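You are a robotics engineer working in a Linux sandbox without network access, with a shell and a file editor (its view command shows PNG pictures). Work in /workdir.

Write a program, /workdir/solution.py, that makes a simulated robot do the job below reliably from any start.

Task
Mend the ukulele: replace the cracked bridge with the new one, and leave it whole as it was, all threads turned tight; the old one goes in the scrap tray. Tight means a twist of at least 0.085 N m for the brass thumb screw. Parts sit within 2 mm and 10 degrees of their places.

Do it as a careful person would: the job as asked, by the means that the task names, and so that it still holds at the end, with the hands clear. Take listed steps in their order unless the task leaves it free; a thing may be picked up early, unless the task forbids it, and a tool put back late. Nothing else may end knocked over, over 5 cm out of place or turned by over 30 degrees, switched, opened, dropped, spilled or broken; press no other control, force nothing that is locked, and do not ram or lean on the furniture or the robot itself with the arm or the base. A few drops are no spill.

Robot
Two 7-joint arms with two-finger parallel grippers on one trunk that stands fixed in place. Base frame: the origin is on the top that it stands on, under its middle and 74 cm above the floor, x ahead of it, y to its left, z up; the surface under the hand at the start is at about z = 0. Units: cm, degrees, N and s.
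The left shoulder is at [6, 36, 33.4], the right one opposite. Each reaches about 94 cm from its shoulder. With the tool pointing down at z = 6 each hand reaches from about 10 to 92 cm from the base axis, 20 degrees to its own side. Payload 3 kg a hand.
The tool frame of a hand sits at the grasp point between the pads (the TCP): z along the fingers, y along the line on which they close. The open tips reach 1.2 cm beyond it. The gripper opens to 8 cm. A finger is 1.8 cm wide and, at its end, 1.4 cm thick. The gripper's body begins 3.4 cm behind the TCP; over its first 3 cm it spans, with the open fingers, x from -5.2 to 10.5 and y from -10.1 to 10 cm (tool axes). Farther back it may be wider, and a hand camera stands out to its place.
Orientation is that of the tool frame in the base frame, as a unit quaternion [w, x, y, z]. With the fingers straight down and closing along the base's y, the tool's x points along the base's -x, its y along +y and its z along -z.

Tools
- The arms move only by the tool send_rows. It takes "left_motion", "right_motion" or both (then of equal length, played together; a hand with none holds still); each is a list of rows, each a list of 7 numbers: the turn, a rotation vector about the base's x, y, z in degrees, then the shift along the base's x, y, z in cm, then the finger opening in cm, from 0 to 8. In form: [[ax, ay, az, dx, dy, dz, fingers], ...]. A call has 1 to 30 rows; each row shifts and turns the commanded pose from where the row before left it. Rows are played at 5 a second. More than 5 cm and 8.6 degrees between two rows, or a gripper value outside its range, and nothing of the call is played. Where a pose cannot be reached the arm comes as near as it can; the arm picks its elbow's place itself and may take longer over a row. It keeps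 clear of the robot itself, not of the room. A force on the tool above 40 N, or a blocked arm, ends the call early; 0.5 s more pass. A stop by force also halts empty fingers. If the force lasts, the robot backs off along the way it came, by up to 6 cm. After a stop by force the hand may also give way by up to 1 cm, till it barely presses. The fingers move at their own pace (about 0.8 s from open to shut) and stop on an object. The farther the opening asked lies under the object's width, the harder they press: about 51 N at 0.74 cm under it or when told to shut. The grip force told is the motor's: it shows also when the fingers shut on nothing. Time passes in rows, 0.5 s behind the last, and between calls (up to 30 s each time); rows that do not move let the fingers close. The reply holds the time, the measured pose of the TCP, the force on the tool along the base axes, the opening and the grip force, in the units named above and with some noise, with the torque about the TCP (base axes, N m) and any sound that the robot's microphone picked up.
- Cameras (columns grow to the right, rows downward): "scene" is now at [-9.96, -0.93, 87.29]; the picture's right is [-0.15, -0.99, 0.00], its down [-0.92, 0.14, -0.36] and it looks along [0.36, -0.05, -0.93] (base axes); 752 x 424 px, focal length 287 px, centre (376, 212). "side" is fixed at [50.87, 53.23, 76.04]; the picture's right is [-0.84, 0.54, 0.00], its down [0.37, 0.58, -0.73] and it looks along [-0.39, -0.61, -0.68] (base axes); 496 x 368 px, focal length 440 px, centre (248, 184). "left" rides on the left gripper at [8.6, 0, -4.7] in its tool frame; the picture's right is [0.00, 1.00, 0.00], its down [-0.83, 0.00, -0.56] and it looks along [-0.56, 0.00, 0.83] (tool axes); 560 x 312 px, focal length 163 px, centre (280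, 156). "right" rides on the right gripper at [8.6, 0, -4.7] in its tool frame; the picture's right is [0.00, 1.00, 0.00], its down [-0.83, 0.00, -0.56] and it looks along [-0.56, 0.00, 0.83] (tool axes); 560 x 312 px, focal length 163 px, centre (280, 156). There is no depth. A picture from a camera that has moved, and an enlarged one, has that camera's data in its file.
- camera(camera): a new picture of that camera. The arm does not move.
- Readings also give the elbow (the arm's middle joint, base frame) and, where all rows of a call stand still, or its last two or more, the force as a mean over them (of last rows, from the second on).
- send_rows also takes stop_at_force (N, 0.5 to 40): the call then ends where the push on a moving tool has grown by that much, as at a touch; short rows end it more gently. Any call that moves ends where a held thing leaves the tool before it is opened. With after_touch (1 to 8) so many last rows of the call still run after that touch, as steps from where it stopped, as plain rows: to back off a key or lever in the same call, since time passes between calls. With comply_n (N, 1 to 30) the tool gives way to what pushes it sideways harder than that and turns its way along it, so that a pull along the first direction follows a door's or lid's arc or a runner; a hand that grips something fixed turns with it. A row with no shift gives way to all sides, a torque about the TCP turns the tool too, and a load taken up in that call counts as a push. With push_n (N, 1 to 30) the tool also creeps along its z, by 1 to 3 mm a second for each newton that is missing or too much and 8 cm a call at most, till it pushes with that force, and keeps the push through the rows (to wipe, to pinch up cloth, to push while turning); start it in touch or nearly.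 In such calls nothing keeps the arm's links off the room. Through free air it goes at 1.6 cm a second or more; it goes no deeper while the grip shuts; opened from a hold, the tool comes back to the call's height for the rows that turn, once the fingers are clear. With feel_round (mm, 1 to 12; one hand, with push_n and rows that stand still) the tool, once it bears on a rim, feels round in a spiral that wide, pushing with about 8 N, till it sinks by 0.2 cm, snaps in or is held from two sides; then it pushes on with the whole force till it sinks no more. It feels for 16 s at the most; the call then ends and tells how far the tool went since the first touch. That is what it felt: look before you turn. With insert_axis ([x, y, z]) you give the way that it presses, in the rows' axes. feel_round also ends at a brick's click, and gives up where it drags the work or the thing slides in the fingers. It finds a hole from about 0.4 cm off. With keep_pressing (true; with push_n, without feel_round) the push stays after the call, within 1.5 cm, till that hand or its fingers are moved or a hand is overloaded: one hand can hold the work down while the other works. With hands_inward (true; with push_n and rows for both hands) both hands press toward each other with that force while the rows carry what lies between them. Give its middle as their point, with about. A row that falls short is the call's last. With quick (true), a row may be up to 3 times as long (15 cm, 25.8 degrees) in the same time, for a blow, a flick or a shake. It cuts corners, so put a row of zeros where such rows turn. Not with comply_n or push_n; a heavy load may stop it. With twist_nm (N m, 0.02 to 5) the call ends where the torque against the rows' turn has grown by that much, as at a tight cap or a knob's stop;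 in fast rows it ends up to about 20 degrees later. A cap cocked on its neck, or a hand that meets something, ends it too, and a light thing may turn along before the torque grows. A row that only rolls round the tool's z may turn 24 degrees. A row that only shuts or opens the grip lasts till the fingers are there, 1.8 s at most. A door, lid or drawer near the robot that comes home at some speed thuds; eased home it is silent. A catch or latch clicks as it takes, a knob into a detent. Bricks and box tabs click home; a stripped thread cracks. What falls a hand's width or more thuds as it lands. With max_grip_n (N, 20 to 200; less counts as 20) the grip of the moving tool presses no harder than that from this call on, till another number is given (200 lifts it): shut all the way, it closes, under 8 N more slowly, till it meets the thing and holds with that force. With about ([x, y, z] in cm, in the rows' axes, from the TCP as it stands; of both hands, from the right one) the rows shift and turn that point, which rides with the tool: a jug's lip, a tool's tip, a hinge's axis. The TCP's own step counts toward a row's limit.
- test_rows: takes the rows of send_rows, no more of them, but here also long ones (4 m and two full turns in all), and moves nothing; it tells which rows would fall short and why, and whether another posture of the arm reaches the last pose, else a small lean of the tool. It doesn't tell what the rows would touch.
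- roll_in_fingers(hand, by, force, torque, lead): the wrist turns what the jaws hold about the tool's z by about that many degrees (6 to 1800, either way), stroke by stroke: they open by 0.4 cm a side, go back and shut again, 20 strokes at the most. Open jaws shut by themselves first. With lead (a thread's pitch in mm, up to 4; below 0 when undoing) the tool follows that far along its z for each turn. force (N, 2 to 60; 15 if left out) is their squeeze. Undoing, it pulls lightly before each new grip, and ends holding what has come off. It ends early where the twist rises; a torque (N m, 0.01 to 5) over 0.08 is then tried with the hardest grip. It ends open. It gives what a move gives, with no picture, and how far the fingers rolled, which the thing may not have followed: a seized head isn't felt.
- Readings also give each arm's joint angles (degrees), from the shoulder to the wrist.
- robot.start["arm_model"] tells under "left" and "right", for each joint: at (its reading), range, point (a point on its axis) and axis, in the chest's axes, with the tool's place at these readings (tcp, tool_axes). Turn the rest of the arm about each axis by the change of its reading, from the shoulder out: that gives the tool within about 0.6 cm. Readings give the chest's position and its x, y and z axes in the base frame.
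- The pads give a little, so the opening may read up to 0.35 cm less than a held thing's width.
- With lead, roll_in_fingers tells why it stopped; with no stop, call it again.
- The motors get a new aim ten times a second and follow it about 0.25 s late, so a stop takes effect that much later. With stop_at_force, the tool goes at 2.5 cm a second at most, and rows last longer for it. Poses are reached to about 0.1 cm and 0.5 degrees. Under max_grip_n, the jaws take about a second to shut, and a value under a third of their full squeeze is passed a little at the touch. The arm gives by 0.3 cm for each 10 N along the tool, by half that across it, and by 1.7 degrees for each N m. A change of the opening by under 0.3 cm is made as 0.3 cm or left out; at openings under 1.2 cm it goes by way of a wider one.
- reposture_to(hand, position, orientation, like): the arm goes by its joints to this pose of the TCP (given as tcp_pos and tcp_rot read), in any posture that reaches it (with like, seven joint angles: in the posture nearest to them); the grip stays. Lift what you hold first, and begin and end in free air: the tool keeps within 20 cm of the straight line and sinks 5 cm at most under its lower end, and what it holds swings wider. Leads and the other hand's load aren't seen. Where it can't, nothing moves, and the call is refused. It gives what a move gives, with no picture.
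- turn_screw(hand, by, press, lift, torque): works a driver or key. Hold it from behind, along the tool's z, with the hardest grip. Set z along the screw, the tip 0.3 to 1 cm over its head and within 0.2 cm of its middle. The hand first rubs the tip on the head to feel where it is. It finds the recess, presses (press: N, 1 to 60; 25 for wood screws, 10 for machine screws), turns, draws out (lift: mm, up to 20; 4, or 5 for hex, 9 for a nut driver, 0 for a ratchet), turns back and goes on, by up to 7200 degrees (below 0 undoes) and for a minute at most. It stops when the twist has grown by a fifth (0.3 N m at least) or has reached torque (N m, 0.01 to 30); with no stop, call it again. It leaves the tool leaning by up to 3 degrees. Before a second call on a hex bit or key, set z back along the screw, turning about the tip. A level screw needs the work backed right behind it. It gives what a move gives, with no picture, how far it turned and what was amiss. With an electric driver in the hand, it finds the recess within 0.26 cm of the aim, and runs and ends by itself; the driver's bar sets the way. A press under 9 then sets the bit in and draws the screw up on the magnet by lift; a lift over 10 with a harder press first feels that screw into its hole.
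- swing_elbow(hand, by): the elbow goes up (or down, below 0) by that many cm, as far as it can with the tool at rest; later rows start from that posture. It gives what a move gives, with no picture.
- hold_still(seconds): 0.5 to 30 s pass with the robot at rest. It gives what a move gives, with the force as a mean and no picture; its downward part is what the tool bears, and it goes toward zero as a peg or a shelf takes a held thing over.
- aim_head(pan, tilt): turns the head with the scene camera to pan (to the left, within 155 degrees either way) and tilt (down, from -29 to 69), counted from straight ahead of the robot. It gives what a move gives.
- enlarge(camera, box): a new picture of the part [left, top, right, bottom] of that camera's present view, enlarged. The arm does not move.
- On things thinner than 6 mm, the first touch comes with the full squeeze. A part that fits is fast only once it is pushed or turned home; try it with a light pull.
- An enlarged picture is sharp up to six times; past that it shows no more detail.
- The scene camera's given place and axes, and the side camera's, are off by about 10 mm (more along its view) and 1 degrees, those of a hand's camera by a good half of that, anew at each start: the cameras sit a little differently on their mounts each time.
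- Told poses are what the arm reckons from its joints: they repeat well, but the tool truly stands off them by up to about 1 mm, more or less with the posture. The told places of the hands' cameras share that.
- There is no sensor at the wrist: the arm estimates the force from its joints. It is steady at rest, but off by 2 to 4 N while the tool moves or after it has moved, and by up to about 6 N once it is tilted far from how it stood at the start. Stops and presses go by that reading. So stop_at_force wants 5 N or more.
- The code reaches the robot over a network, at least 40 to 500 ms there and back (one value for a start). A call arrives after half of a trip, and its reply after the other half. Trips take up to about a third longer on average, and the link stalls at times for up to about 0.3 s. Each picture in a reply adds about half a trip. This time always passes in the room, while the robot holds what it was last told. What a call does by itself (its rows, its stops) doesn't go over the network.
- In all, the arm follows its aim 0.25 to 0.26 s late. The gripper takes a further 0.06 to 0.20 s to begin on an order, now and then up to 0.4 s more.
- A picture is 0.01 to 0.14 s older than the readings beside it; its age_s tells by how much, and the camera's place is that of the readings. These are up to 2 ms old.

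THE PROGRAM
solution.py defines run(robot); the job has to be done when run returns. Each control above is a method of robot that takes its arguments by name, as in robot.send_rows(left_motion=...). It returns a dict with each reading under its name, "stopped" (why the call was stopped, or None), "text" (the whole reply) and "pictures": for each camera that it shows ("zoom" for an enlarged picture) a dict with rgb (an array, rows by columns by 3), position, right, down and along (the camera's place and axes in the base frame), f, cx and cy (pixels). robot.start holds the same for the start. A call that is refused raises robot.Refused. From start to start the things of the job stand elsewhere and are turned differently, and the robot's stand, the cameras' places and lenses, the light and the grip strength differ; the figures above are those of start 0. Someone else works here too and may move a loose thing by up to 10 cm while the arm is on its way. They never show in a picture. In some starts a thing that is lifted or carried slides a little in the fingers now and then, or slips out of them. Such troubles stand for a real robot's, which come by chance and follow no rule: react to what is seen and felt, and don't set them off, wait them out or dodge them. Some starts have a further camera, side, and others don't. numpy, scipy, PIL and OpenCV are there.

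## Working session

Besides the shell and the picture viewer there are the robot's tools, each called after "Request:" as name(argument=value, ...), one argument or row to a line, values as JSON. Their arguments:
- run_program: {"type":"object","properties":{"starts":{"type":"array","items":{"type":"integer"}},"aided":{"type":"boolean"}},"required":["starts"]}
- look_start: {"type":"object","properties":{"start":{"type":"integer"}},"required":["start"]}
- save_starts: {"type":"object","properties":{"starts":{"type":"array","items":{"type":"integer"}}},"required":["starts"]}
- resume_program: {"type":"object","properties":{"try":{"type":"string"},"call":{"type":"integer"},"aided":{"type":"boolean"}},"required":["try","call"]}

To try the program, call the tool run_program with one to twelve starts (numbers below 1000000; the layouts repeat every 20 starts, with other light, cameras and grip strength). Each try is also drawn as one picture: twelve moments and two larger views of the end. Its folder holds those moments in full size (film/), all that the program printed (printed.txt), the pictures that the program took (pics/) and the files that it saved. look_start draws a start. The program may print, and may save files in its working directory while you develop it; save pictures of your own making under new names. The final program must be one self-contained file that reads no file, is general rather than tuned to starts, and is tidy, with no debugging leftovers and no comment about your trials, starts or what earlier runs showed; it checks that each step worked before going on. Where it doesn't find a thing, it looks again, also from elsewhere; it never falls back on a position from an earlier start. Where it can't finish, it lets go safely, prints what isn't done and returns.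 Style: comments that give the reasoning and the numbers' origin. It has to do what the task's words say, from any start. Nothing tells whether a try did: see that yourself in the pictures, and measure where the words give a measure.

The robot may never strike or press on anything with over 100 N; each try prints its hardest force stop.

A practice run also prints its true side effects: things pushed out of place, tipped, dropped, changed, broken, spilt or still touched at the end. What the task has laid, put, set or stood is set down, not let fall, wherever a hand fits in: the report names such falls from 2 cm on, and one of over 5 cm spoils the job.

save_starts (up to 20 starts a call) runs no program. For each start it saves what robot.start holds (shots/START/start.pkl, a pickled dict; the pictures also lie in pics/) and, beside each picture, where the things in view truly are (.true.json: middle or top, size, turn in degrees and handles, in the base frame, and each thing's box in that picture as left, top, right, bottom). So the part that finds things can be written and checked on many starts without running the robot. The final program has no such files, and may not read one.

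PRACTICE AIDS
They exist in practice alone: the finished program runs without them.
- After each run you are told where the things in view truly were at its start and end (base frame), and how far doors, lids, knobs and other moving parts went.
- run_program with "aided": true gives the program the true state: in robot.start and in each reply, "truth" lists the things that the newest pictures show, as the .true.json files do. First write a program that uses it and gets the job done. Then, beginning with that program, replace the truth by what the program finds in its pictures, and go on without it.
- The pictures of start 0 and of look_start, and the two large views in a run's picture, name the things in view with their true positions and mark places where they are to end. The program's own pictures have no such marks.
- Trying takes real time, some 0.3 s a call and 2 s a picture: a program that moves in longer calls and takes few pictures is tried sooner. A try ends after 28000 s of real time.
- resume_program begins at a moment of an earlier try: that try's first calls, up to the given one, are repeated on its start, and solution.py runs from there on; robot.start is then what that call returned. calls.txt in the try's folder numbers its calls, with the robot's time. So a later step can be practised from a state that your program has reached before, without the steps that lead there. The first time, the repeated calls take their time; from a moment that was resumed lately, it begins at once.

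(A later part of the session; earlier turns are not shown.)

Request:
run_program(
  starts=[200,201,202,203,204,205,206,207,208,209,210,211],
)

```text
start 200: the program ran to its end; ended at 889 s after 358 calls; force stops 0; side effects: none; picture: runs/045_start200/film.png
truly, at the start (base frame, cm): new bridge middle [32.1, 17.3, 0.8], turned -45.0 degrees; cover plate middle [22.0, -2.0, 6.6], turned -90.0 degrees; brass thumb screw middle [22.0, 5.3, 6.2], turned -90.0 degrees; brass thumb screw middle [22.0, -9.3, 6.2], turned -90.0 degrees; cracked bridge middle [22.0, -2.0, 5.8], turned -90.0 degrees; scrap tray top [14.0, -25.5, 0.4], turned 90.0 degrees; resonator leaflet middle [50.5, -17.6, 13.3], turned -95.0 degrees; polish bottle middle [27.5, -53.5, 4.1], turned -90.0 degrees; duster middle [43.9, -64.2, 2.5], its own corners [[45.2, -54.6, 0.1], [40.9, -63.3, 0.1], [43.8, -70.8, 0.1], [42.8, -60.4, 4.2]], 16% lying open; oil vial middle [21.0, -54.5, 3.0], turned -90.0 degrees
truly, at the end (base frame, cm): new bridge middle [22.0, -2.3, 5.8], turned 91.0 degrees; cover plate middle [22.0, -2.2, 6.6], turned -90.0 degrees; brass thumb screw middle [21.9, 5.1, 6.2], turned 160.0 degrees; brass thumb screw middle [22.0, -9.5, 6.2], turned 154.0 degrees; cracked bridge middle [13.0, -23.4, 1.2], turned -9.0 degrees; scrap tray top [14.0, -25.5, 0.4], turned 90.0 degrees

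start 201: the program ran to its end; ended at 979 s after 369 calls; force stops 0; side effects: none; picture: runs/045_start201/film.png
truly, at the start (base frame, cm): new bridge middle [42.0, 22.9, 0.8], turned -127.0 degrees; cover plate middle [32.0, -2.0, 6.6], turned -90.0 degrees; brass thumb screw middle [32.0, 5.3, 6.2], turned -90.0 degrees; brass thumb screw middle [32.0, -9.3, 6.2], turned -90.0 degrees; scrap tray top [24.0, -25.5, 0.4], turned 90.0 degrees; resonator leaflet middle [60.8, -18.1, 13.3], turned -88.0 degrees; pickup leaflet middle [62.9, 50.0, 13.3], turned -90.0 degrees; polish bottle middle [37.5, -53.5, 4.1], turned -90.0 degrees; duster middle [53.9, -64.3, 2.5], its own corners [[55.1, -54.6, 0.1], [50.9, -63.3, 0.1], [53.8, -70.9, 0.1], [52.7, -60.4, 4.2]], 16% lying open; black screw coil middle [42.5, 39.0, 0.6], turned -90.0 degrees
truly, at the end (base frame, cm): new bridge middle [31.9, -1.9, 5.8], turned -89.0 degrees; cover plate middle [31.9, -2.0, 6.6], turned -90.0 degrees; brass thumb screw middle [31.9, 5.4, 6.2], turned 75.0 degrees; brass thumb screw middle [31.9, -9.2, 6.2], turned 70.0 degrees; cracked bridge middle [23.0, -25.3, 1.2], turned -59.0 degrees; scrap tray top [24.0, -25.5, 0.4], turned 90.0 degrees

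start 202: the program ran to its end; ended at 865 s after 363 calls; force stops 0; side effects: none; picture: runs/045_start202/film.png
truly, at the start (base frame, cm): new bridge middle [42.8, 21.3, 0.8], turned 93.0 degrees; cover plate middle [32.0, -2.0, 6.6], turned -90.0 degrees; brass thumb screw middle [32.0, 5.3, 6.2], turned -90.0 degrees; brass thumb screw middle [32.0, -9.3, 6.2], turned -90.0 degrees; cracked bridge middle [32.0, -2.0, 5.8], turned -90.0 degrees; scrap tray top [24.0, -25.5, 0.4], turned 90.0 degrees; resonator leaflet middle [60.0, -17.9, 13.3], turned -98.0 degrees; black screw coil middle [42.5, 39.0, 0.6], turned -90.0 degrees; pickup leaflet middle [62.9, 50.0, 13.3], turned -90.0 degrees; resonator ukulele middle [32.0, -17.7, 3.9], turned -90.0 degrees; polish bottle middle [37.5, -53.5, 4.1], turned -90.0 degrees; scrap tray middle [24.0, -25.5, 1.1], turned -90.0 degrees; oil vial middle [31.0, -54.5, 3.0], turned -90.0 degrees; open nickel cover middle [43.0, 50.0, 0.9], turned -90.0 degrees
truly, at the end (base frame, cm): new bridge middle [32.1, -2.1, 5.8], turned 89.0 degrees; cover plate middle [32.1, -2.0, 6.6], turned -90.0 degrees; brass thumb screw middle [32.1, 5.3, 6.2], turned 41.0 degrees; brass thumb screw middle [31.9, -9.3, 6.2], turned 93.0 degrees; cracked bridge middle [24.0, -25.6, 1.2], turned -79.0 degrees; scrap tray top [24.0, -25.5, 0.4], turned 90.0 degrees

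start 203: the program ran to its end; ended at 932 s after 366 calls; force stops 1, the hardest at 40 N; side effects: none; picture: runs/045_start203/film.png
truly, at the start (base frame, cm): new bridge middle [27.7, 20.9, 0.8], turned 159.0 degrees; cover plate middle [22.0, 3.0, 6.6], turned -90.0 degrees; brass thumb screw middle [22.0, 10.3, 6.2], turned -90.0 degrees; brass thumb screw middle [22.0, -4.3, 6.2], turned -90.0 degrees; cracked bridge middle [22.0, 3.0, 5.8], turned -90.0 degrees; scrap tray top [14.0, -20.5, 0.4], turned 90.0 degrees; resonator leaflet middle [46.0, 6.8, 13.3], turned -95.0 degrees; pickup leaflet middle [52.9, 55.0, 13.3], turned -90.0 degrees; duster middle [43.9, -59.3, 2.5], its own corners [[45.1, -49.6, 0.1], [40.9, -58.3, 0.1], [43.8, -65.9, 0.1], [42.7, -55.4, 4.2]], 16% lying open
truly, at the end (base frame, cm): new bridge middle [22.0, 2.7, 5.8], turned 90.0 degrees; cover plate middle [21.9, 2.7, 6.6], turned -90.0 degrees; brass thumb screw middle [22.0, 10.1, 6.2], turned 96.0 degrees; brass thumb screw middle [21.9, -4.5, 6.2], turned -96.0 degrees; cracked bridge middle [13.0, -18.1, 1.2], turned -56.0 degrees; scrap tray top [13.9, -20.4, 0.4], turned 90.0 degrees

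start 204: the program ran to its end; ended at 949 s after 362 calls; force stops 0; side effects: none; picture: runs/045_start204/film.png
truly, at the start (base frame, cm): new bridge middle [33.8, 16.3, 0.8], turned -15.0 degrees; cover plate middle [32.0, -2.0, 6.6], turned -90.0 degrees; brass thumb screw middle [32.0, 5.3, 6.2], turned -90.0 degrees; brass thumb screw middle [32.0, -9.3, 6.2], turned -90.0 degrees; cracked bridge middle [32.0, -2.0, 5.8], turned -90.0 degrees; scrap tray top [24.0, -25.5, 0.4], turned 90.0 degrees; resonator leaflet middle [53.8, -2.1, 13.3], turned -88.0 degrees; polish bottle middle [37.5, -53.5, 4.1], turned -90.0 degrees; scrap tray middle [24.0, -25.5, 1.1], turned -90.0 degrees; resonator ukulele middle [32.0, -17.7, 3.9], turned -90.0 degrees; oil vial middle [31.0, -54.5, 3.0], turned -90.0 degrees; duster middle [53.9, -64.2, 2.5], its own corners [[55.2, -54.6, 0.1], [50.9, -63.3, 0.1], [53.8, -70.8, 0.1], [52.8, -60.4, 4.2]], 16% lying open; blue wax tin middle [32.5, -62.0, 1.5], turned -90.0 degrees; pickup leaflet middle [62.9, 50.0, 13.3], turned -90.0 degrees
truly, at the end (base frame, cm): new bridge middle [32.0, -2.2, 5.8], turned -90.0 degrees; cover plate middle [32.0, -2.2, 6.6], turned -90.0 degrees; brass thumb screw middle [31.9, 5.1, 6.2], turned 69.0 degrees; brass thumb screw middle [32.0, -9.5, 6.2], turned 76.0 degrees; cracked bridge middle [23.1, -25.3, 1.2], turned -59.0 degrees; scrap tray top [24.0, -25.5, 0.4], turned 90.0 degrees

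start 205: the program ran to its end; ended at 994 s after 363 calls; force stops 0; side effects: none; picture: runs/045_start205/film.png
truly, at the start (base frame, cm): new bridge middle [35.9, 13.6, 0.8], turned -12.0 degrees; cover plate middle [22.0, -2.0, 6.6], turned -90.0 degrees; brass thumb screw middle [22.0, 5.3, 6.2], turned -90.0 degrees; brass thumb screw middle [22.0, -9.3, 6.2], turned -90.0 degrees; cracked bridge middle [22.0, -2.0, 5.8], turned -90.0 degrees; scrap tray top [14.0, -25.5, 0.4], turned 90.0 degrees; resonator leaflet middle [45.0, -17.3, 13.3], turned -87.0 degrees; resonator ukulele middle [22.0, -17.7, 3.9], turned -90.0 degrees; pickup leaflet middle [52.9, 50.0, 13.3], turned -90.0 degrees; polish bottle middle [27.5, -53.5, 4.1], turned -90.0 degrees; black screw coil middle [32.5, 39.0, 0.6], turned -90.0 degrees
truly, at the end (base frame, cm): new bridge middle [22.0, -2.2, 5.8], turned 89.0 degrees; cover plate middle [22.1, -2.2, 6.6], turned -91.0 degrees; brass thumb screw middle [22.1, 5.1, 6.2], turned 77.0 degrees; brass thumb screw middle [21.9, -9.5, 6.2], turned 63.0 degrees; cracked bridge middle [12.9, -23.5, 1.2], turned -9.0 degrees; scrap tray top [14.0, -25.5, 0.4], turned 90.0 degrees

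start 206: the program ran to its end; ended at 1017 s after 390 calls; force stops 0; side effects: none; picture: runs/045_start206/film.png
truly, at the start (base frame, cm): new bridge middle [24.1, 21.8, 0.8], turned 51.0 degrees; cover plate middle [22.0, -2.0, 6.6], turned -90.0 degrees; brass thumb screw middle [22.0, 5.3, 6.2], turned -90.0 degrees; brass thumb screw middle [22.0, -9.3, 6.2], turned -90.0 degrees; cracked bridge middle [22.0, -2.0, 5.8], turned -90.0 degrees; scrap tray top [14.0, -25.5, 0.4], turned 90.0 degrees; resonator leaflet middle [47.6, -20.6, 13.3], turned -104.0 degrees; black screw coil middle [32.5, 39.0, 0.6], turned -90.0 degrees; pickup leaflet middle [52.9, 50.0, 13.3], turned -90.0 degrees; polish bottle middle [27.5, -53.5, 4.1], turned -90.0 degrees
truly, at the end (base frame, cm): new bridge middle [22.2, -2.1, 5.8], turned 88.0 degrees; cover plate middle [22.1, -2.2, 6.6], turned -91.0 degrees; brass thumb screw middle [22.2, 5.1, 6.2], turned 66.0 degrees; brass thumb screw middle [21.9, -9.4, 6.2], turned 66.0 degrees; cracked bridge middle [15.3, -23.6, 1.2], turned -46.0 degrees; scrap tray top [14.0, -25.5, 0.4], turned 90.0 degrees
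Could not tighten the tail screw: a thumb screw does not get tight

start 207: the program ran to its end; ended at 1028 s after 371 calls; force stops 0; side effects: none; picture: runs/045_start207/film.png
truly, at the start (base frame, cm): new bridge middle [31.2, 20.3, 0.8], turned 81.0 degrees; cover plate middle [22.0, -2.0, 6.6], turned -90.0 degrees; brass thumb screw middle [22.0, 5.3, 6.2], turned -90.0 degrees; brass thumb screw middle [22.0, -9.3, 6.2], turned -90.0 degrees; cracked bridge middle [22.0, -2.0, 5.8], turned -90.0 degrees; scrap tray top [14.0, -25.5, 0.4], turned 90.0 degrees; resonator leaflet middle [47.6, -11.0, 13.3], turned -79.0 degrees; pickup leaflet middle [52.9, 50.0, 13.3], turned -90.0 degrees; black screw coil middle [32.5, 39.0, 0.6], turned -90.0 degrees; resonator ukulele middle [22.0, -17.7, 3.9], turned -90.0 degrees
truly, at the end (base frame, cm): new bridge middle [22.1, -2.1, 5.8], turned 90.0 degrees; cover plate middle [22.0, -2.2, 6.6], turned -91.0 degrees; brass thumb screw middle [22.2, 5.1, 6.2], turned 38.0 degrees; brass thumb screw middle [21.9, -9.5, 6.2], turned 141.0 degrees; cracked bridge middle [15.4, -23.7, 1.2], turned -49.0 degrees; scrap tray top [14.0, -25.5, 0.4], turned 90.0 degrees

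start 208: the program ran to its end; ended at 946 s after 364 calls; force stops 0; side effects: none; picture: runs/045_start208/film.png
truly, at the start (base frame, cm): new bridge middle [33.9, 12.9, 0.8], turned -128.0 degrees; cover plate middle [32.0, -2.0, 6.6], turned -90.0 degrees; brass thumb screw middle [32.0, 5.3, 6.2], turned -90.0 degrees; brass thumb screw middle [32.0, -9.3, 6.2], turned -90.0 degrees; cracked bridge middle [32.0, -2.0, 5.8], turned -90.0 degrees; scrap tray top [24.0, -25.5, 0.4], turned 90.0 degrees; resonator leaflet middle [61.6, -0.1, 13.3], turned -92.0 degrees; pickup leaflet middle [62.9, 50.0, 13.3], turned -90.0 degrees; polish bottle middle [37.5, -53.5, 4.1], turned -90.0 degrees; black screw coil middle [42.5, 39.0, 0.6], turned -90.0 degrees; oil vial middle [31.0, -54.5, 3.0], turned -90.0 degrees; scrap tray middle [24.0, -25.5, 1.1], turned -90.0 degrees; resonator ukulele middle [32.0, -17.7, 3.9], turned -90.0 degrees; duster middle [53.9, -64.2, 2.5], its own corners [[55.2, -54.6, 0.1], [50.9, -63.3, 0.1], [53.8, -70.8, 0.1], [52.8, -60.4, 4.2]], 16% lying open
truly, at the end (base frame, cm): new bridge middle [32.0, -2.2, 5.8], turned -90.0 degrees; cover plate middle [32.0, -2.2, 6.6], turned -90.0 degrees; brass thumb screw middle [32.0, 5.1, 6.2], turned 0.0 degrees; brass thumb screw middle [32.0, -9.5, 6.2], turned 5.0 degrees; cracked bridge middle [23.1, -25.3, 1.2], turned -59.0 degrees; scrap tray top [24.0, -25.5, 0.4], turned 90.0 degrees

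start 209: the program ran to its end; ended at 948 s after 380 calls; force stops 0; side effects: none; picture: runs/045_start209/film.png
truly, at the start (base frame, cm): new bridge middle [29.3, 23.1, 0.8], turned -155.0 degrees; cover plate middle [27.0, -2.0, 6.6], turned -90.0 degrees; brass thumb screw middle [27.0, 5.3, 6.2], turned -90.0 degrees; brass thumb screw middle [27.0, -9.3, 6.2], turned -90.0 degrees; cracked bridge middle [27.0, -2.0, 5.8], turned -90.0 degrees; scrap tray top [19.0, -25.5, 0.4], turned 90.0 degrees; resonator leaflet middle [54.8, 0.2, 13.3], turned -83.0 degrees; resonator ukulele middle [27.0, -17.7, 3.9], turned -90.0 degrees
truly, at the end (base frame, cm): new bridge middle [27.1, -2.2, 5.8], turned -90.0 degrees; cover plate middle [26.9, -2.2, 6.6], turned -91.0 degrees; brass thumb screw middle [27.1, 5.1, 6.2], turned 75.0 degrees; brass thumb screw middle [26.9, -9.5, 6.2], turned -79.0 degrees; cracked bridge middle [17.9, -23.3, 1.2], turned -54.0 degrees; scrap tray top [19.0, -25.5, 0.4], turned 90.0 degrees
Could not undo the neck screw: a thumb screw does not come undone

start 210: the program ran to its end; ended at 554 s after 246 calls; force stops 0; side effects: none; picture: runs/045_start210/film.png
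truly, at the start (base frame, cm): new bridge middle [22.2, 13.9, 0.8], turned -41.0 degrees; cover plate middle [22.0, -2.0, 6.6], turned -90.0 degrees; brass thumb screw middle [22.0, 5.3, 6.2], turned -90.0 degrees; brass thumb screw middle [22.0, -9.3, 6.2], turned -90.0 degrees; cracked bridge middle [22.0, -2.0, 5.8], turned -90.0 degrees; scrap tray top [14.0, -25.5, 0.4], turned 90.0 degrees; resonator leaflet middle [49.0, -3.4, 13.3], turned -101.0 degrees; polish bottle middle [27.5, -53.5, 4.1], turned -90.0 degrees; pickup leaflet middle [52.9, 50.0, 13.3], turned -90.0 degrees; black screw coil middle [32.5, 39.0, 0.6], turned -90.0 degrees; duster middle [43.9, -64.3, 2.5], its own corners [[45.1, -54.6, 0.1], [40.9, -63.3, 0.1], [43.8, -70.9, 0.1], [42.7, -60.4, 4.2]], 16% lying open
truly, at the end (base frame, cm): new bridge middle [22.2, 13.9, 0.8], turned -41.0 degrees; cover plate middle [5.9, 17.6, 1.1], turned -155.0 degrees; brass thumb screw middle [16.1, 18.6, 1.6], turned 110.0 degrees; brass thumb screw middle [16.1, 14.5, 1.6], turned 108.0 degrees; cracked bridge middle [21.0, -6.1, 5.3], turned -78.0 degrees; scrap tray top [14.0, -25.5, 0.4], turned 90.0 degrees
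Could not put the cracked bridge in the scrap tray: the cracked bridge has slipped out of the fingers
Could not put the cracked bridge in the scrap tray: no hand can get at the cracked bridge
Could not put the cracked bridge in the scrap tray: no hand can get at the cracked bridge
Could not put the cracked bridge in the scrap tray: no hand can get at the cracked bridge
Not done: put the cracked bridge in the scrap tray; seat the new bridge; put the cover plate on; put the neck screw in; start the neck screw; put the tail screw in; start the tail screw; tighten the tail screw; tighten the neck screw

start 211: the program ran to its end; ended at 928 s after 368 calls; force stops 0; side effects: none; picture: runs/045_start211/film.png
truly, at the start (base frame, cm): new bridge middle [42.0, 17.2, 0.8], turned 131.0 degrees; cover plate middle [27.0, 3.0, 6.6], turned -90.0 degrees; brass thumb screw middle [27.0, 10.3, 6.2], turned -90.0 degrees; brass thumb screw middle [27.0, -4.3, 6.2], turned -90.0 degrees; cracked bridge middle [27.0, 3.0, 5.8], turned -90.0 degrees; scrap tray top [19.0, -20.5, 0.4], turned 90.0 degrees; resonator leaflet middle [48.3, -10.5, 13.3], turned -92.0 degrees; resonator ukulele middle [27.0, -12.7, 3.9], turned -90.0 degrees; black screw coil middle [37.5, 44.0, 0.6], turned -90.0 degrees
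truly, at the end (base frame, cm): new bridge middle [26.9, 3.4, 5.8], turned -89.0 degrees; cover plate middle [26.9, 3.3, 6.6], turned -89.0 degrees; brass thumb screw middle [26.8, 10.6, 6.2], turned 54.0 degrees; brass thumb screw middle [27.0, -4.0, 6.2], turned 6.0 degrees; cracked bridge middle [17.9, -18.3, 1.2], turned -52.0 degrees; scrap tray top [19.0, -20.5, 0.4], turned 90.0 degrees
```

```bash
cd /workdir && cat dev/hooks.py; cat dev/lg.sh; ls runs/045_start210 | head -30; dev/lg.sh 045_start210 "scrap" 70
```

```text
# ======== development hooks (never in the final file)
import pickle as _pk, time as _time
np.set_printoptions(precision=2,suppress=True,linewidth=250)
_S=dict(n=0,truth=[],t=0,calls=0)
def _log(*a): print(f"{_S['t']:.0f}#{_S['calls']}",*a,file=open('log.txt','a'))
def _ps(p): return f"{p.p} y{p.yaw:.1f} t{p.tilt:.1f}"
def _name(shape): return [k for k,v in globals().items() if v is shape][0]
class _Robot:
    def __init__(s,r): s._r=r;s.start=r.start;s.Refused=r.Refused
    def __getattr__(s,k):
        def f(**a):
            try: r=getattr(s._r,k)(**a)
            except s.Refused as e: _log('  ! REFUSED',k,e);raise
            _S['calls']+=1;_S['t']=r.get('time',_S['t'])
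            if r.get('pictures'): _S['truth']=r.get('truth') or []
            ex=[l for l in r['text'].split('\n') if 'sound' in l.lower() or 'stopped' in l or 'short' in l]
            if k=='test_rows' and 'every row' not in r['text']: _log('   short:',r['text'][22:150])
            elif ex:
                h='left' if 'left_motion' in a or a.get('hand')=='left' else 'right'
                _log('  !',k,[e[:110] for e in ex],r.get(h+'_tcp_pos'),r.get(h+'_contact_force'),r.get(h+'_grip_width'))
            return r
        return f
_best=View.best
def _best2(v,shape,guess,radius,step,twists,freedom,*a,**k):
    m=_best(v,shape,guess,radius,step,twists,freedom,*a,**k);_S['n']+=1;tag=f"m{_S['n']:03d}_{_name(shape)}"
    key={'PLATE':'cover','BRIDGE':'bridge','HEAD':'thumb','SCREW':'thumb','TOPPLED':'thumb','UPTURNED':'thumb','TRAY':'tray'}.get(_name(shape),'???')
    T=[(t['centre'],t.get('yaw'),t.get('tilt')) for t in _S['truth'] if key in t['name'] and 'centre' in t and gap(t['centre'],guess.p)<3]
    _log('   ',tag,'r',radius,'free' if freedom[3] else 'lev' if freedom[2] else 'ly',m and f"{_ps(m.pose)} s{m.support:.2f}",*T)
    if not hasattr(v,'_file'):
        v._file=tag;cv2.imwrite(tag+'.png',v.rgb[...,::-1])
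    _pk.dump(dict(file=v._file,picture={k:x for k,x in v.picture.items() if k!='rgb'},eye=v.eye,axes=v.axes,tool=v.tool and (v.tool.p,v.tool.R.as_quat()),opening=v.opening,shape=_name(shape),guess=(guess.p,guess.R.as_quat()),args=(radius,step,twists,freedom,*a),kw=k,pose=m and (m.pose.p,m.pose.R.as_quat()),support=m and m.support,truth=_S['truth']),open(tag+'.pkl','wb'))
    return m
View.best=_best2
def _wrap(cls,name,fmt=None):
    f=getattr(cls,name)
    def g(s,*a,**k):
        if fmt is None: _log('==',name,*[getattr(x,'name',x) for x in a if isinstance(x,(int,Part,Arm))],f'cpu{_time.process_time():.0f}')
        r=f(s,*a,**k)
        if fmt: _log('  ',name,fmt(s,a,r))
        return r
    setattr(cls,name,g)
for _n in 'survey pick'.split(): _wrap(Job,_n)
_wrap(Job,'calibrate',lambda s,a,r:(a[0].camera_error,_ps(s.ukulele)))
_wrap(Job,'find_leaflets',lambda s,a,r:([_ps(p*level((9.65,0,0))) for p in s.leaflets],[(t['centre'][:2],t['yaw']) for t in _S['truth'] if 'leaflet' in t['name']]))
_wrap(Job,'approach',lambda s,a,r:(r,s.arm.name,s.arm.pose.p,s.arm.angles(s.arm.pose).round(0),np.round(s.arm.readings[s.arm.name+'_joint angles']).astype(int).tolist()))
_wrap(Job,'set_down',lambda s,a,r:(round(r,2),_ps(s.arm.pose*s.arm.load.held)))
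_wrap(Job,'line_up',lambda s,a,r:((s.arm.pose*s.arm.load.held).p-a[0].p))
_wrap(Job,'measure_load',lambda s,a,r:(s.arm.load.held.p,(s.arm.load.held.R*s.arm.load.grip.pose.R).as_rotvec(degrees=True)))
_wrap(Job,'screw_height',lambda s,a,r:round(r,3))
_wrap(Job,'resting_places',lambda s,a,r:(len(r),[_ps(p) for p in r[:3]]))
_wrap(Arm,'shut',lambda s,a,r:(s.pose.p,s.width,s.readings[s.name+'_gripper_force']))
_ov=Job.overviews
def _ov2(s):
    for w,v in _ov(s):
        _S['n']+=1;_pk.dump(dict(wide=w.picture,view=v.picture,error=s.head_error,truth=_S['truth']),open(f"o{_S['n']:03d}.pkl",'wb'));yield w,v
Job.overviews=_ov2
import base64 as _b64, zlib as _zl
_RESUME=None
def _state(j):
    pk=lambda p:p and (p.p,p.R.as_quat())
    parts=[j.plate,j.new,j.old,j.stand,j.tray,j.screws[1],j.screws[-1]]
    return dict(rests=[pk(p) for p in j.rests[:40]],parts=[pk(p.pose) for p in parts],uke=pk(j.ukulele),leaf=[pk(p) for p in j.leaflets],head=j.head_error,err=[j.left.camera_error,j.right.camera_error],arm=j.arm and j.arm.name,
      first=[pk(j.left.first_pose),pk(j.right.first_pose)],model=j.robot.start['arm_model'],rd={k:v for k,v in j.left.readings.items() if k not in('pictures','truth','text','arm_model')},
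      pics={h:dict({k:v for k,v in j.robot.start['pictures'][h].items()},rgb=np.zeros((312,560,3),np.uint8)) for h in('left','right')})
_att=Job.attempt
def _att2(j,name,step):
    global _RESUME
    if _RESUME:
        st=_pk.loads(_zl.decompress(_b64.b64decode(_RESUME)))
        if st['name']!=name: return True
        _RESUME=None;up=lambda x:x and Pose(np.array(x[0]),Rotation.from_quat(x[1]))
        for p,x in zip([j.plate,j.new,j.old,j.stand,j.tray,j.screws[1],j.screws[-1]],st['parts']): p.pose=up(x)
        j.ukulele=up(st['uke']);j.leaflets=[up(x) for x in st['leaf']];j.head_error=st['head'];j.arm=st['arm'] and getattr(j,st['arm'])
        for a,e,f in zip((j.left,j.right),st['err'],st['first']): a.camera_error=e;a.first_pose=up(f)
        _S['calls']=st['calls'];j.rests=[up(x) for x in st.get('rests',[])] or [j.plate.pose]
    _log('#### STEP',name)
    open(f"state{_S['calls']}.txt",'wb').write(_b64.b64encode(_zl.compress(_pk.dumps(dict(_state(j),name=name,calls=_S['calls'])))))
    def step2():
        try: step()
        except Exception as e:
            import traceback
            _log('XXXX',repr(e),[f.name for f in traceback.extract_tb(e.__traceback__) if f.name not in('g','f','step2','<lambda>')]);raise
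    return _att(j,name,step2)
Job.attempt=_att2
_wrap(Job,'bears_twist',lambda s,a,r:r)
_wrap(Job,'find');_wrap(Job,'find_fallen',lambda s,a,r:(r,_ps(a[0].pose)))
_to=thread_offset
def thread_offset(*a):
    r=_to(*a);_log('   thread',r);return r
_run=run
def run(robot):
    r=_Robot(robot)
    if _RESUME:
        st=_pk.loads(_zl.decompress(_b64.b64decode(_RESUME)));r.start={**st['rd'],**robot.start,'pictures':st['pics'],'arm_model':st['model']}
    try: _run(r)
    except Exception as e:
        import traceback
        _log('XXXX CRASH',traceback.format_exc()[-900:]);print('CRASH',repr(e))
#!/bin/bash
# lg.sh RUN FROMPATTERN [lines]: a run's log, shortened
sed -n "/$2/,\$p" /workdir/runs/$1/log.txt | sed -E 's/np.float64//g; s/array//g; s/the force on the tool changed by as much as was asked[^]]*/touch/; s/stopped in //; s/ +/ /g; s/the arm would //; s/reaches the last pose from here//' | head -${3:-60} | cut -c1-170
calls.txt
film
film.png
log.txt
m002_PLATE.pkl
m002_PLATE.png
m003_PLATE.pkl
m003_PLATE.png
m004_PLATE.pkl
m005_PLATE.pkl
m006_PLATE.pkl
m007_PLATE.pkl
m008_PLATE.pkl
m008_PLATE.png
m009_PLATE.pkl
m010_PLATE.pkl
m011_PLATE.pkl
m012_PLATE.pkl
m013_PLATE.pkl
m013_PLATE.png
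m014_PLATE.pkl
m015_PLATE.pkl
m016_PLATE.pkl
m017_PLATE.pkl
m018_PLATE.pkl
m018_PLATE.png
m019_PLATE.pkl
m020_PLATE.pkl
m021_PLATE.pkl
m022_PLATE.pkl
36#21 == survey screw stand scrap tray new bridge cpu6
49#29 find_leaflets (['[49.33 -3.75 0. ] y-11.2 t0.0', '[53.48 48.97 0. ] y-1.1 t0.0'], [])
49#30 m024_STAND r 1.0 ly [16.22 16.53 0. ] y-0.5 t0.0 s0.74
49#31 m025_TRAY r 1.0 ly [ 13.97 -25.54 0. ] y-0.3 t0.0 s0.93
49#32 m026_BRIDGE r 1.0 ly [22.37 13.9 0. ] y48.3 t0.0 s0.75
49#32 #### STEP find the screws
94#35 approach (0, 'right', ([22.04, -2.05, 20.96]), ([110., -0., -0., -0.]), [64, -18, 1, 159, 0, 40, -45])
94#36 m027_PLATE r 4 free [20.37 -0.59 5.17] y0.5 t9.9 s0.20
94#36 m028_PLATE r 4 free [21.97 -1.89 6.86] y-0.4 t0.8 s0.93
94#36 m029_PLATE r 4 free [21.98 -1.89 6.87] y-0.4 t0.4 s0.93
94#36 m030_PLATE r 4 free [21.98 -1.89 6.88] y-0.4 t0.4 s0.92
94#36 m031_PLATE r 4 free [21.98 -1.89 6.88] y-0.4 t0.4 s0.92
99#38 approach (0, 'right', ([21.99, -6.85, 13.93]), ([176., 0., 0., -0.]), [72, -13, -12, 168, -6, 25, -111])
99#39 m032_PLATE r 4 free [18.85 -0.94 5.14] y0.4 t4.7 s0.21
99#39 m033_PLATE r 4 free [21.93 -1.95 5.92] y0.4 t7.7 s0.24
99#39 m034_PLATE r 4 free [21.88 -2.08 6.85] y-0.4 t0.5 s0.96
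99#39 m035_PLATE r 4 free [21.89 -2.08 6.86] y-0.4 t0.5 s0.96
99#39 m036_PLATE r 4 free [22.02 -2.11 7.27] y-0.4 t3.9 s0.49
104#41 approach (0, 'right', ([21.86, -2.04, 12.08]), ([110., 0., 0., 0.]), [66, -3, -1, 161, 1, 22, -46])
104#42 m037_PLATE r 4 free [19.52 0.05 4.95] y-1.0 t4.6 s0.22
104#42 m038_PLATE r 4 free [21.94 -1.9 6.51] y-0.3 t4.9 s0.44
104#42 m039_PLATE r 4 free [21.92 -1.88 6.82] y-0.3 t0.4 s0.96
104#42 m040_PLATE r 4 free [21.92 -1.88 6.82] y-0.3 t0.4 s0.96
104#42 m041_PLATE r 4 free [21.91 -1.87 7.06] y-0.3 t3.3 s0.45
109#44 approach (0, 'right', ([21.94, 3.17, 14.01]), ([43., -0., 0., -0.]), [63, 0, 5, 152, 0, 28, 25])
109#45 m042_PLATE r 4 free [24.67 -2.11 5. ] y3.3 t3.3 s0.17
109#45 m043_PLATE r 4 free [22.81 -1.62 5.92] y1.7 t2.7 s0.21
109#45 m044_PLATE r 4 free [22.06 -1.84 6.52] y-1.5 t3.5 s0.46
109#45 m045_PLATE r 4 free [22.09 -1.89 6.88] y-0.4 t0.5 s0.96
109#45 m046_PLATE r 4 free [22.09 -1.89 6.88] y-0.4 t0.5 s0.96
109#45 calibrate (([-0.22, -0.52, 0.33, -0.18, 0.7 , -0.37]), '[22.04 -2.06 6.3 ] y0.4 t0.0')
109#45 #### STEP measure the screw stand
113#47 approach (0, 'right', ([16.21, 18.55, 10. ]), ([90., -0., 0., 0.]), [71, 23, 8, 126, -6, 32, -7])
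113#48 m047_STAND r 1.4 ly [16.02 16.46 0. ] y0.4 t0.0 s0.74
113#48 #### STEP undo the tail screw
117#50 approach (0, 'right', ([22.09, 5.17, 9.98]), ([20., 0., -0., 0.]), [70, 10, -1, 149, 0, 22, 49])
118#52 m048_HEAD r 0.8 lev [21.97 5.25 6.33] y-0.0 t0.0 s0.83
118#52 screw_height 0.029
208#71 m049_HEAD r 0.8 lev [22.02 5.26 6.82] y-0.0 t0.0 s0.85
208#71 screw_height 0.517
208#71 #### STEP put the tail screw in the stand
211#73 approach (0, 'right', ([22.02, 5.23, 13.17]), ([90., 0., -0., 0.]), [68, 4, 1, 149, 0, 27, -21])
211#74 m050_HEAD r 0.8 ly [22.06 5.2 6.82] y0.0 t0.0 s0.91
211#74 == pick thumb screw cpu50
213#76 approach (0, 'right', ([22.02, 5.23, 13.26]), ([90., -0., 0., 0.]), [68, 4, 1, 148, 0, 28, -21])
213#77 m051_HEAD r 1.5 ly [22.1 5.19 6.82] y0.0 t0.0 s0.85
216#79 m052_HEAD r 0.4 ly [22.08 5.21 6.82] y0.0 t0.0 s0.88
221#81 shut (([22.11, 5.23, 8.27]), 1.23, 24.3)
226#84 approach (0, 'right', ([16. , 18.43, 5.29]), ([90., -0., -0., -0.]), [78, 29, 2, 125, -2, 26, -9])
227#86 m053_SCREW r 1.0 free [16.01 18.51 3.47] y0.1 t0.0 s0.87
227#86 measure_load (([ 0.13, -0.01, 1.45]), ([-0. , 0.16, -0.05]))
227#87 m054_HOLE r 0.5 ly [16.01 18.41 1.6 ] y-0.0 t0.0 s0.89
230#89 line_up [-0.01 -0.01 1.5 ]
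235#90 ! send_rows ['row 19 (right hand): touch] [16.05, 18.48, 3.1] [0.3, 0.0, -0.5] 1.26
235#90 set_down ((0.05), '[16.06 18.36 1.65] y0.2 t0.3')
237#93 m055_HEAD r 0.6 ly [16.08 18.51 1.6 ] y-0.0 t0.0 s0.84
237#93 #### STEP undo the neck screw
241#95 approach (0, 'right', ([22.06, -9.47, 10.1 ]), ([21., -0., 0., 0.]), [66, -7, -8, 172, -4, 15, 41])
242#97 m056_HEAD r 0.8 lev [22.04 -9.35 6.33] y-0.0 t0.0 s0.86
242#97 screw_height 0.026
330#115 m057_HEAD r 0.8 lev [22.06 -9.27 6.8 ] y-0.0 t0.0 s0.82
330#115 screw_height 0.504
330#115 #### STEP put the neck screw in the stand
333#117 approach (0, 'right', ([22.07, -9.34, 13.19]), ([90., -0., 0., 0.]), [50, -15, 12, 172, 8, 24, -37])
333#118 m058_HEAD r 0.8 ly [22.12 -9.3 6.8 ] y-0.1 t0.0 s0.87
333#118 == pick thumb screw cpu52
335#120 approach (0, 'right', ([22.04, -9.26, 13.19]), ([90., -0., -0., 0.]), [49, -15, 12, 172, 8, 23, -36])
335#121 m059_HEAD r 1.5 ly [22.11 -9.3 6.8 ] y-0.1 t0.0 s0.89
338#123 m060_HEAD r 0.4 ly [22.1 -9.34 6.8 ] y-0.1 t0.0 s0.88
343#125 shut (([22.08, -9.3 , 8.25]), 1.29, 25.6)
```

View /workdir/runs/045_start210/film.png

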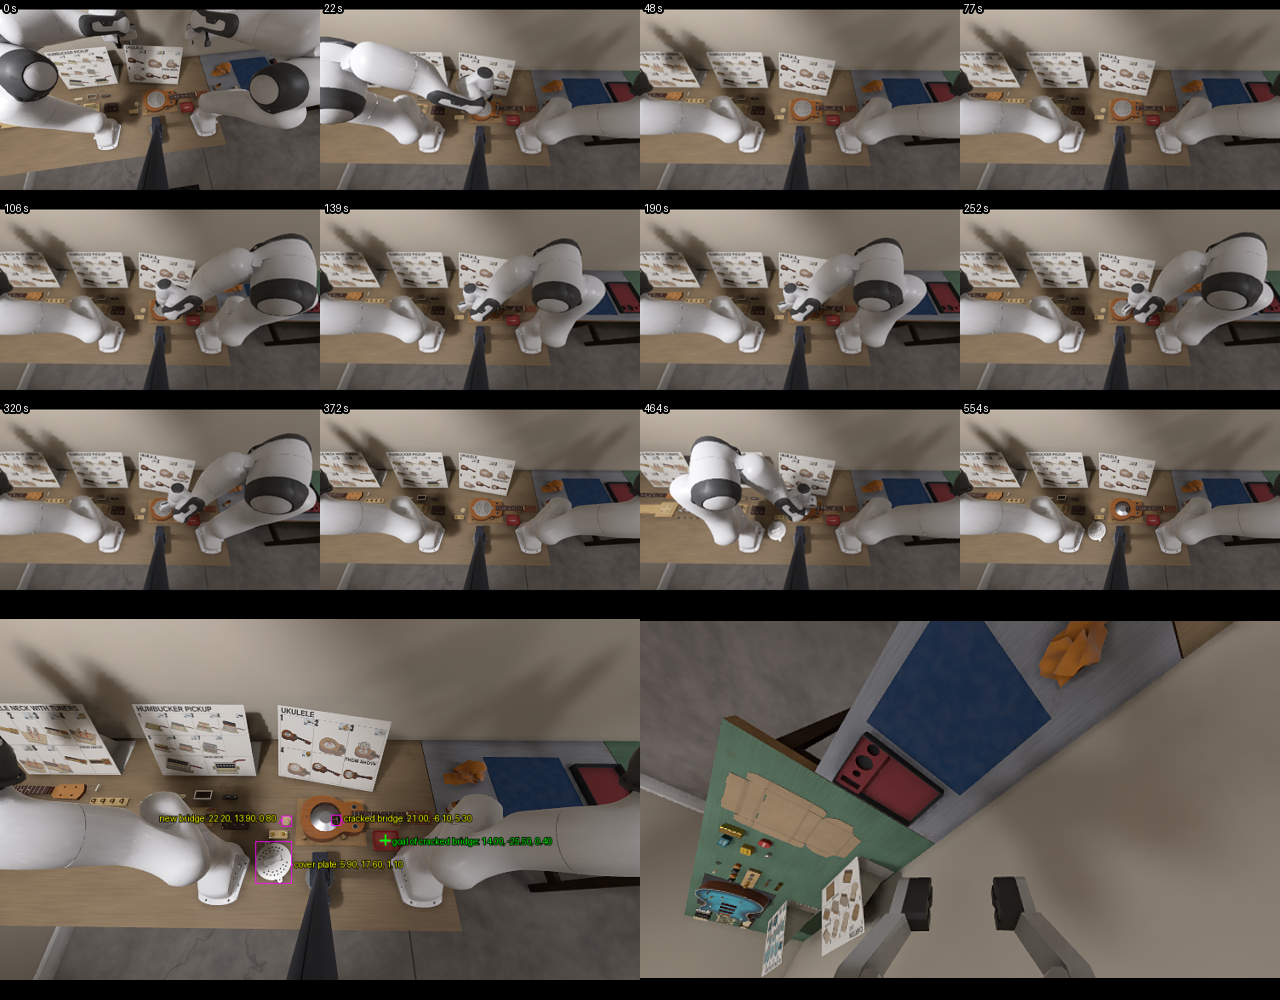

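```bash
cd /workdir && dev/lg.sh 045_start210 "STEP put the cracked" 120 | grep -v "short" | head -70; grep -c short runs/045_start210/log.txt; grep short runs/045_start210/log.txt | tail -60 | cut -c1-150 | sed -E 's/^[^ ]+ //' | sort | uniq -c | sort -rn | head; cat dev/v.py
```

```text
434#169 #### STEP put the cracked bridge in the scrap tray
452#176 approach (0, 'left', ([22.04, -2.01, 14.13]), ([-180., 0., -0., -0.]), [72, -1, -5, 154, 0, 27, -112])
452#177 m071_WELL r 0.8 ly [22.15 -1.93 6.3 ] y-0.1 t0.0 s0.93
452#177 == pick cracked bridge cpu83
455#179 approach (0, 'left', ([22.21, -1.92, 11.88]), ([-180., 0., -0., -0.]), [72, 3, -5, 154, 0, 23, -113])
455#180 m072_BRIDGE r 1.5 ly [22.15 -1.94 5. ] y0.1 t0.0 s0.74
458#182 m073_BRIDGE r 0.4 ly [22.13 -1.94 5. ] y-0.6 t0.0 s0.53
462#184 shut (([22.06, -1.93, 6.88]), 0.42, 37.0)
477#187 ! send_rows ['row 5 (left hand): the held thing left the tool; the commanded pose is now the measured one'] [20.28, -6.22, 12.99] [0.9, 0.7, 0.2] 0.0
477#187 XXXX Failed('the cracked bridge has slipped out of the fingers') ['scrap_old_bridge', 'approach', 'move', 'send', 'call']
478#188 == find cracked bridge cpu96
482#190 approach (0, 'left', ([20.41, -6.36, 18.99]), ([-116., 0., 0., -0.]), [75, -4, -4, 146, 0, 37, -45])
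482#192 m074_BRIDGE r 1.0 ly [ 20.51 -17.56 0. ] y-0.1 t0.0 s0.25
482#193 m075_BRIDGE r 1.0 ly [ 22.99 -17.77 0. ] y-0.4 t0.0 s0.29
482#194 m076_BRIDGE r 1.0 ly [21.11 -7.87 0. ] y2.7 t0.0 s0.30
482#195 m077_BRIDGE r 1.0 ly [16.76 -5.68 0. ] y-28.0 t0.0 s0.18
482#196 m078_BRIDGE r 1.0 ly [16.85 0.62 0. ] y49.7 t0.0 s0.24
482#197 m079_BRIDGE r 1.0 free [19.78 1.09 1.65] y19.8 t49.0 s0.23
482#197 m080_BRIDGE r 0.5 free [19.95 0.92 2.73] y17.4 t56.4 s0.26
482#198 m081_BRIDGE r 1.0 free [17.54 -4.34 1.12] y76.9 t41.7 s0.26
482#198 m082_BRIDGE r 0.5 free [17.52 -4.35 1.08] y76.6 t41.9 s0.30
482#199 m083_BRIDGE r 1.0 free [19.95 0.81 3.5 ] y31.4 t47.8 s0.16
482#199 m084_BRIDGE r 0.5 free [20.08 0.78 4.35] y29.6 t48.3 s0.21
482#200 m085_BRIDGE r 1.0 free [17.89 -3.81 2.21] y76.6 t40.7 s0.26
482#200 m086_BRIDGE r 0.5 free [18.17 -3.4 3.2 ] y81.0 t42.2 s0.30
482#201 m087_BRIDGE r 1.0 free [21.05 -5.91 4.34] y9.0 t22.7 s0.70
482#201 m088_BRIDGE r 0.5 free [21.05 -5.91 4.35] y8.9 t22.7 s0.72
482#202 m089_BRIDGE r 1.0 free [ 16.9 -15.85 3.68] y-90.0 t42.9 s0.38
482#202 m090_BRIDGE r 0.5 free [ 17.56 -14.92 4.82] y-128.6 t45.3 s0.50
482#203 m091_BRIDGE r 1.0 free [21.06 -5.89 4.35] y9.5 t22.9 s0.75
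482#203 m092_BRIDGE r 0.5 free [21.06 -5.9 4.35] y9.4 t22.8 s0.73
482#204 m093_BRIDGE r 1.0 free [22.11 -1.85 5.24] y89.7 t17.0 s0.27
482#204 m094_BRIDGE r 0.5 free [22.11 -1.83 5.28] y88.0 t16.3 s0.26
482#205 m095_BRIDGE r 1.0 free [21.46 -5.35 5.74] y12.4 t22.3 s0.51
482#205 m096_BRIDGE r 0.5 free [21.46 -5.34 5.74] y12.1 t22.5 s0.51
482#206 m097_BRIDGE r 1.0 free [22.2 -1.41 6.75] y-43.0 t36.9 s0.25
482#206 m098_BRIDGE r 0.5 free [22.19 -1.42 6.73] y-77.1 t36.0 s0.29
482#206 find_fallen (np.True_, '[21.06 -5.9 4.35] y9.4 t22.8')
482#206 == pick cracked bridge cpu113
482#206 approach (None, 'left', ([20.41, -6.36, 18.99]), ([-116., 0., 0., -0.]), [75, -4, -4, 146, 0, 37, -45])
482#206 approach (None, 'left', ([20.41, -6.36, 18.99]), ([-116., 0., 0., -0.]), [75, -4, -4, 146, 0, 37, -45])
482#206 XXXX Failed('no hand can get at the cracked bridge') ['scrap_old_bridge', 'pick', 'hover_over']
482#206 == find cracked bridge cpu114
504#208 approach (0, 'left', ([20.49, -6.4 , 19. ]), ([-116., 0., 0., -0.]), [75, -3, -4, 146, 0, 37, -45])
504#210 m099_BRIDGE r 1.0 ly [ 20.15 -17.87 0. ] y33.9 t0.0 s0.22
504#211 m100_BRIDGE r 1.0 ly [ 23.04 -18.13 0. ] y0.1 t0.0 s0.26
504#212 m101_BRIDGE r 1.0 ly [21.21 -7.48 0. ] y-22.2 t0.0 s0.27
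504#213 m102_BRIDGE r 1.0 ly [16.48 -5.8 0. ] y-45.1 t0.0 s0.20
504#214 m103_BRIDGE r 1.0 ly [24.85 -8.59 0. ] y18.2 t0.0 s0.20
504#215 m104_BRIDGE r 1.0 free [19.89 1.03 1.85] y18.3 t51.7 s0.18
504#215 m105_BRIDGE r 0.5 free [19.49 0.81 1.33] y21.2 t53.2 s0.24
504#216 m106_BRIDGE r 1.0 free [17.56 -4.31 1.22] y76.5 t41.4 s0.30
504#216 m107_BRIDGE r 0.5 free [17.69 -4.13 1.67] y74.3 t43.5 s0.30
504#217 m108_BRIDGE r 1.0 free [20.15 0.82 3.73] y14.9 t48.8 s0.21
504#217 m109_BRIDGE r 0.5 free [20.31 0.87 4.43] y24.9 t49.5 s0.22
504#218 m110_BRIDGE r 1.0 free [18.04 -3.64 2.77] y76.7 t41.6 s0.25
504#218 m111_BRIDGE r 0.5 free [18.14 -3.53 2.93] y79.0 t43.3 s0.32
504#219 m112_BRIDGE r 1.0 free [21.08 -5.93 4.38] y9.5 t22.7 s0.73
504#219 m113_BRIDGE r 0.5 free [21.08 -5.93 4.38] y9.3 t22.7 s0.74
504#220 m114_BRIDGE r 1.0 free [ 16.93 -15.64 3.89] y89.9 t43.6 s0.36
504#220 m115_BRIDGE r 0.5 free [ 17.65 -14.88 4.93] y51.4 t45.1 s0.49
504#221 m116_BRIDGE r 1.0 free [21.4 -5.34 5.63] y12.9 t24.5 s0.49
504#221 m117_BRIDGE r 0.5 free [21.45 -5.34 5.7 ] y13.5 t24.8 s0.55
504#222 m118_BRIDGE r 1.0 free [22.15 -1.86 5.36] y-94.0 t21.2 s0.22
504#222 m119_BRIDGE r 0.5 free [22.14 -1.87 5.27] y-114.2 t15.5 s0.24
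504#223 m120_BRIDGE r 1.0 free [22.2 -1.48 6.72] y-26.3 t36.4 s0.27
504#223 m121_BRIDGE r 0.5 free [22.2 -1.47 6.75] y-23.8 t35.1 s0.28
504#224 m122_BRIDGE r 1.0 free [21.08 -5.92 4.38] y9.3 t22.8 s0.74
504#224 m123_BRIDGE r 0.5 free [21.08 -5.93 4.36] y9.2 t22.7 s0.73
504#224 find_fallen (np.True_, '[21.08 -5.93 4.38] y9.3 t22.7')
0
import sys,time; sys.path.insert(0,'/workdir/dev')
from u import *
for f in sorted(glob.glob('/workdir/src/[a-y]_*.py')): exec(compile(open(f).read(),f,'exec'))
np.set_printoptions(precision=3,suppress=True,linewidth=170)
def P(run,n): return pickle.load(open(f'/workdir/runs/{run}/{n}.pkl','rb'))
def draw(view,items,k=1,crop=None):
    im=cv2.resize(view.rgb,None,fx=k,fy=k,interpolation=cv2.INTER_CUBIC);allp=[]
    for shape,m in items:
        pose=m.pose if isinstance(m,Match) else m
        pts,px,_=view.trace(shape,pose);allp.append(px)
        for p,q in zip(pts,px):
            ok=isinstance(m,Match) and len(m.points) and np.linalg.norm(m.points-p,axis=1).min()<.02
            cv2.circle(im,tuple(int(round((x*k-.5)*16)) for x in q),16,(0,255,0) if ok else (255,0,255),-1,cv2.LINE_AA,4)
    if crop:
        c=np.vstack(allp).mean(0)*k;im=cv2.getRectSubPix(im,crop,tuple(map(float,c)))
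    return im
def ps(m):
    p=m.pose if isinstance(m,Match) else m
    return f"{p.p} yaw {p.yaw:.1f} tilt {p.tilt:.1f}"+(f" sup {m.support:.2f}" if isinstance(m,Match) else '')
def mkpose(x): return x and Pose(np.array(x[0]),Rotation.from_quat(x[1]))
def meas(run,n=None):
    f=run if n is None else sorted(glob.glob(f'/workdir/runs/{run}*/m{n:03d}_*.pkl'))[-1]
    d=pickle.load(open(f,'rb'));pic=dict(d['picture'],rgb=cv2.imread(f[:f.rindex('/')+1]+d['file']+'.png')[...,::-1].copy())
    v=View(pic,np.zeros(6),mkpose(d['tool']),d['opening']);v.eye,v.axes=d['eye'],d['axes']
    d.update(view=v,S=globals().get(d['shape']),guess=mkpose(d['guess']),pose=mkpose(d['pose']),f=f);return d
def recal(run,ns,quiet=False):
    shots=[]
    for n in ns:
        d=meas(run,n);v=View(d['view'].picture,np.zeros(6),d['view'].tool,d['opening'])
        m=max((v.best(PLATE,d['guess'].moved(dz*Z),2,.2,yaws(2,2),FREE) for dz in (-1,0,1)),key=lambda m:m.support);shots.append((v.picture,m))
    def misses(x): return np.concatenate([((View(p,x[:6]).project(level(at(x[6:8],6.3),x[8]).apply(m.points))-m.pixels)*m.normals).sum(1) for p,m in shots])
    s=least_squares(misses,np.r_[np.zeros(6),m.pose.p[:2],0],loss='soft_l1',f_scale=.4)
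    if not quiet: print(run,s.x,round(s.fun.std(),2),[(round(m.support,2),round(m.pose.p[2],2)) for _,m in shots])
    return s.x[:6]
def remeas(run,n,e):
    d=meas(run,n);v=d['view'];d['view']=View(v.picture,e,v.tool,v.opening);return d
import base64,zlib
class FakeRobot:
    class Refused(Exception): pass
    def test_rows(s,**k): return dict(text='every row is in reach')
def restore(run,call):
    st=pickle.loads(zlib.decompress(base64.b64decode(open(f'/workdir/runs/{run}/state{call}.txt').read())))
    r=FakeRobot();r.start={**st['rd'],'pictures':st['pics'],'arm_model':st['model']};j=Job(r)
    for p,x in zip(j.parts,st['parts']): p.pose=mkpose(x)
    j.left.first_pose,j.right.first_pose=map(mkpose,st['first'])
    j.ukulele=mkpose(st['uke']);j.leaflets=[mkpose(x) for x in st['leaf']];j.head_error=st['head'];j.arm=st['arm'] and getattr(j,st['arm']);return j
```

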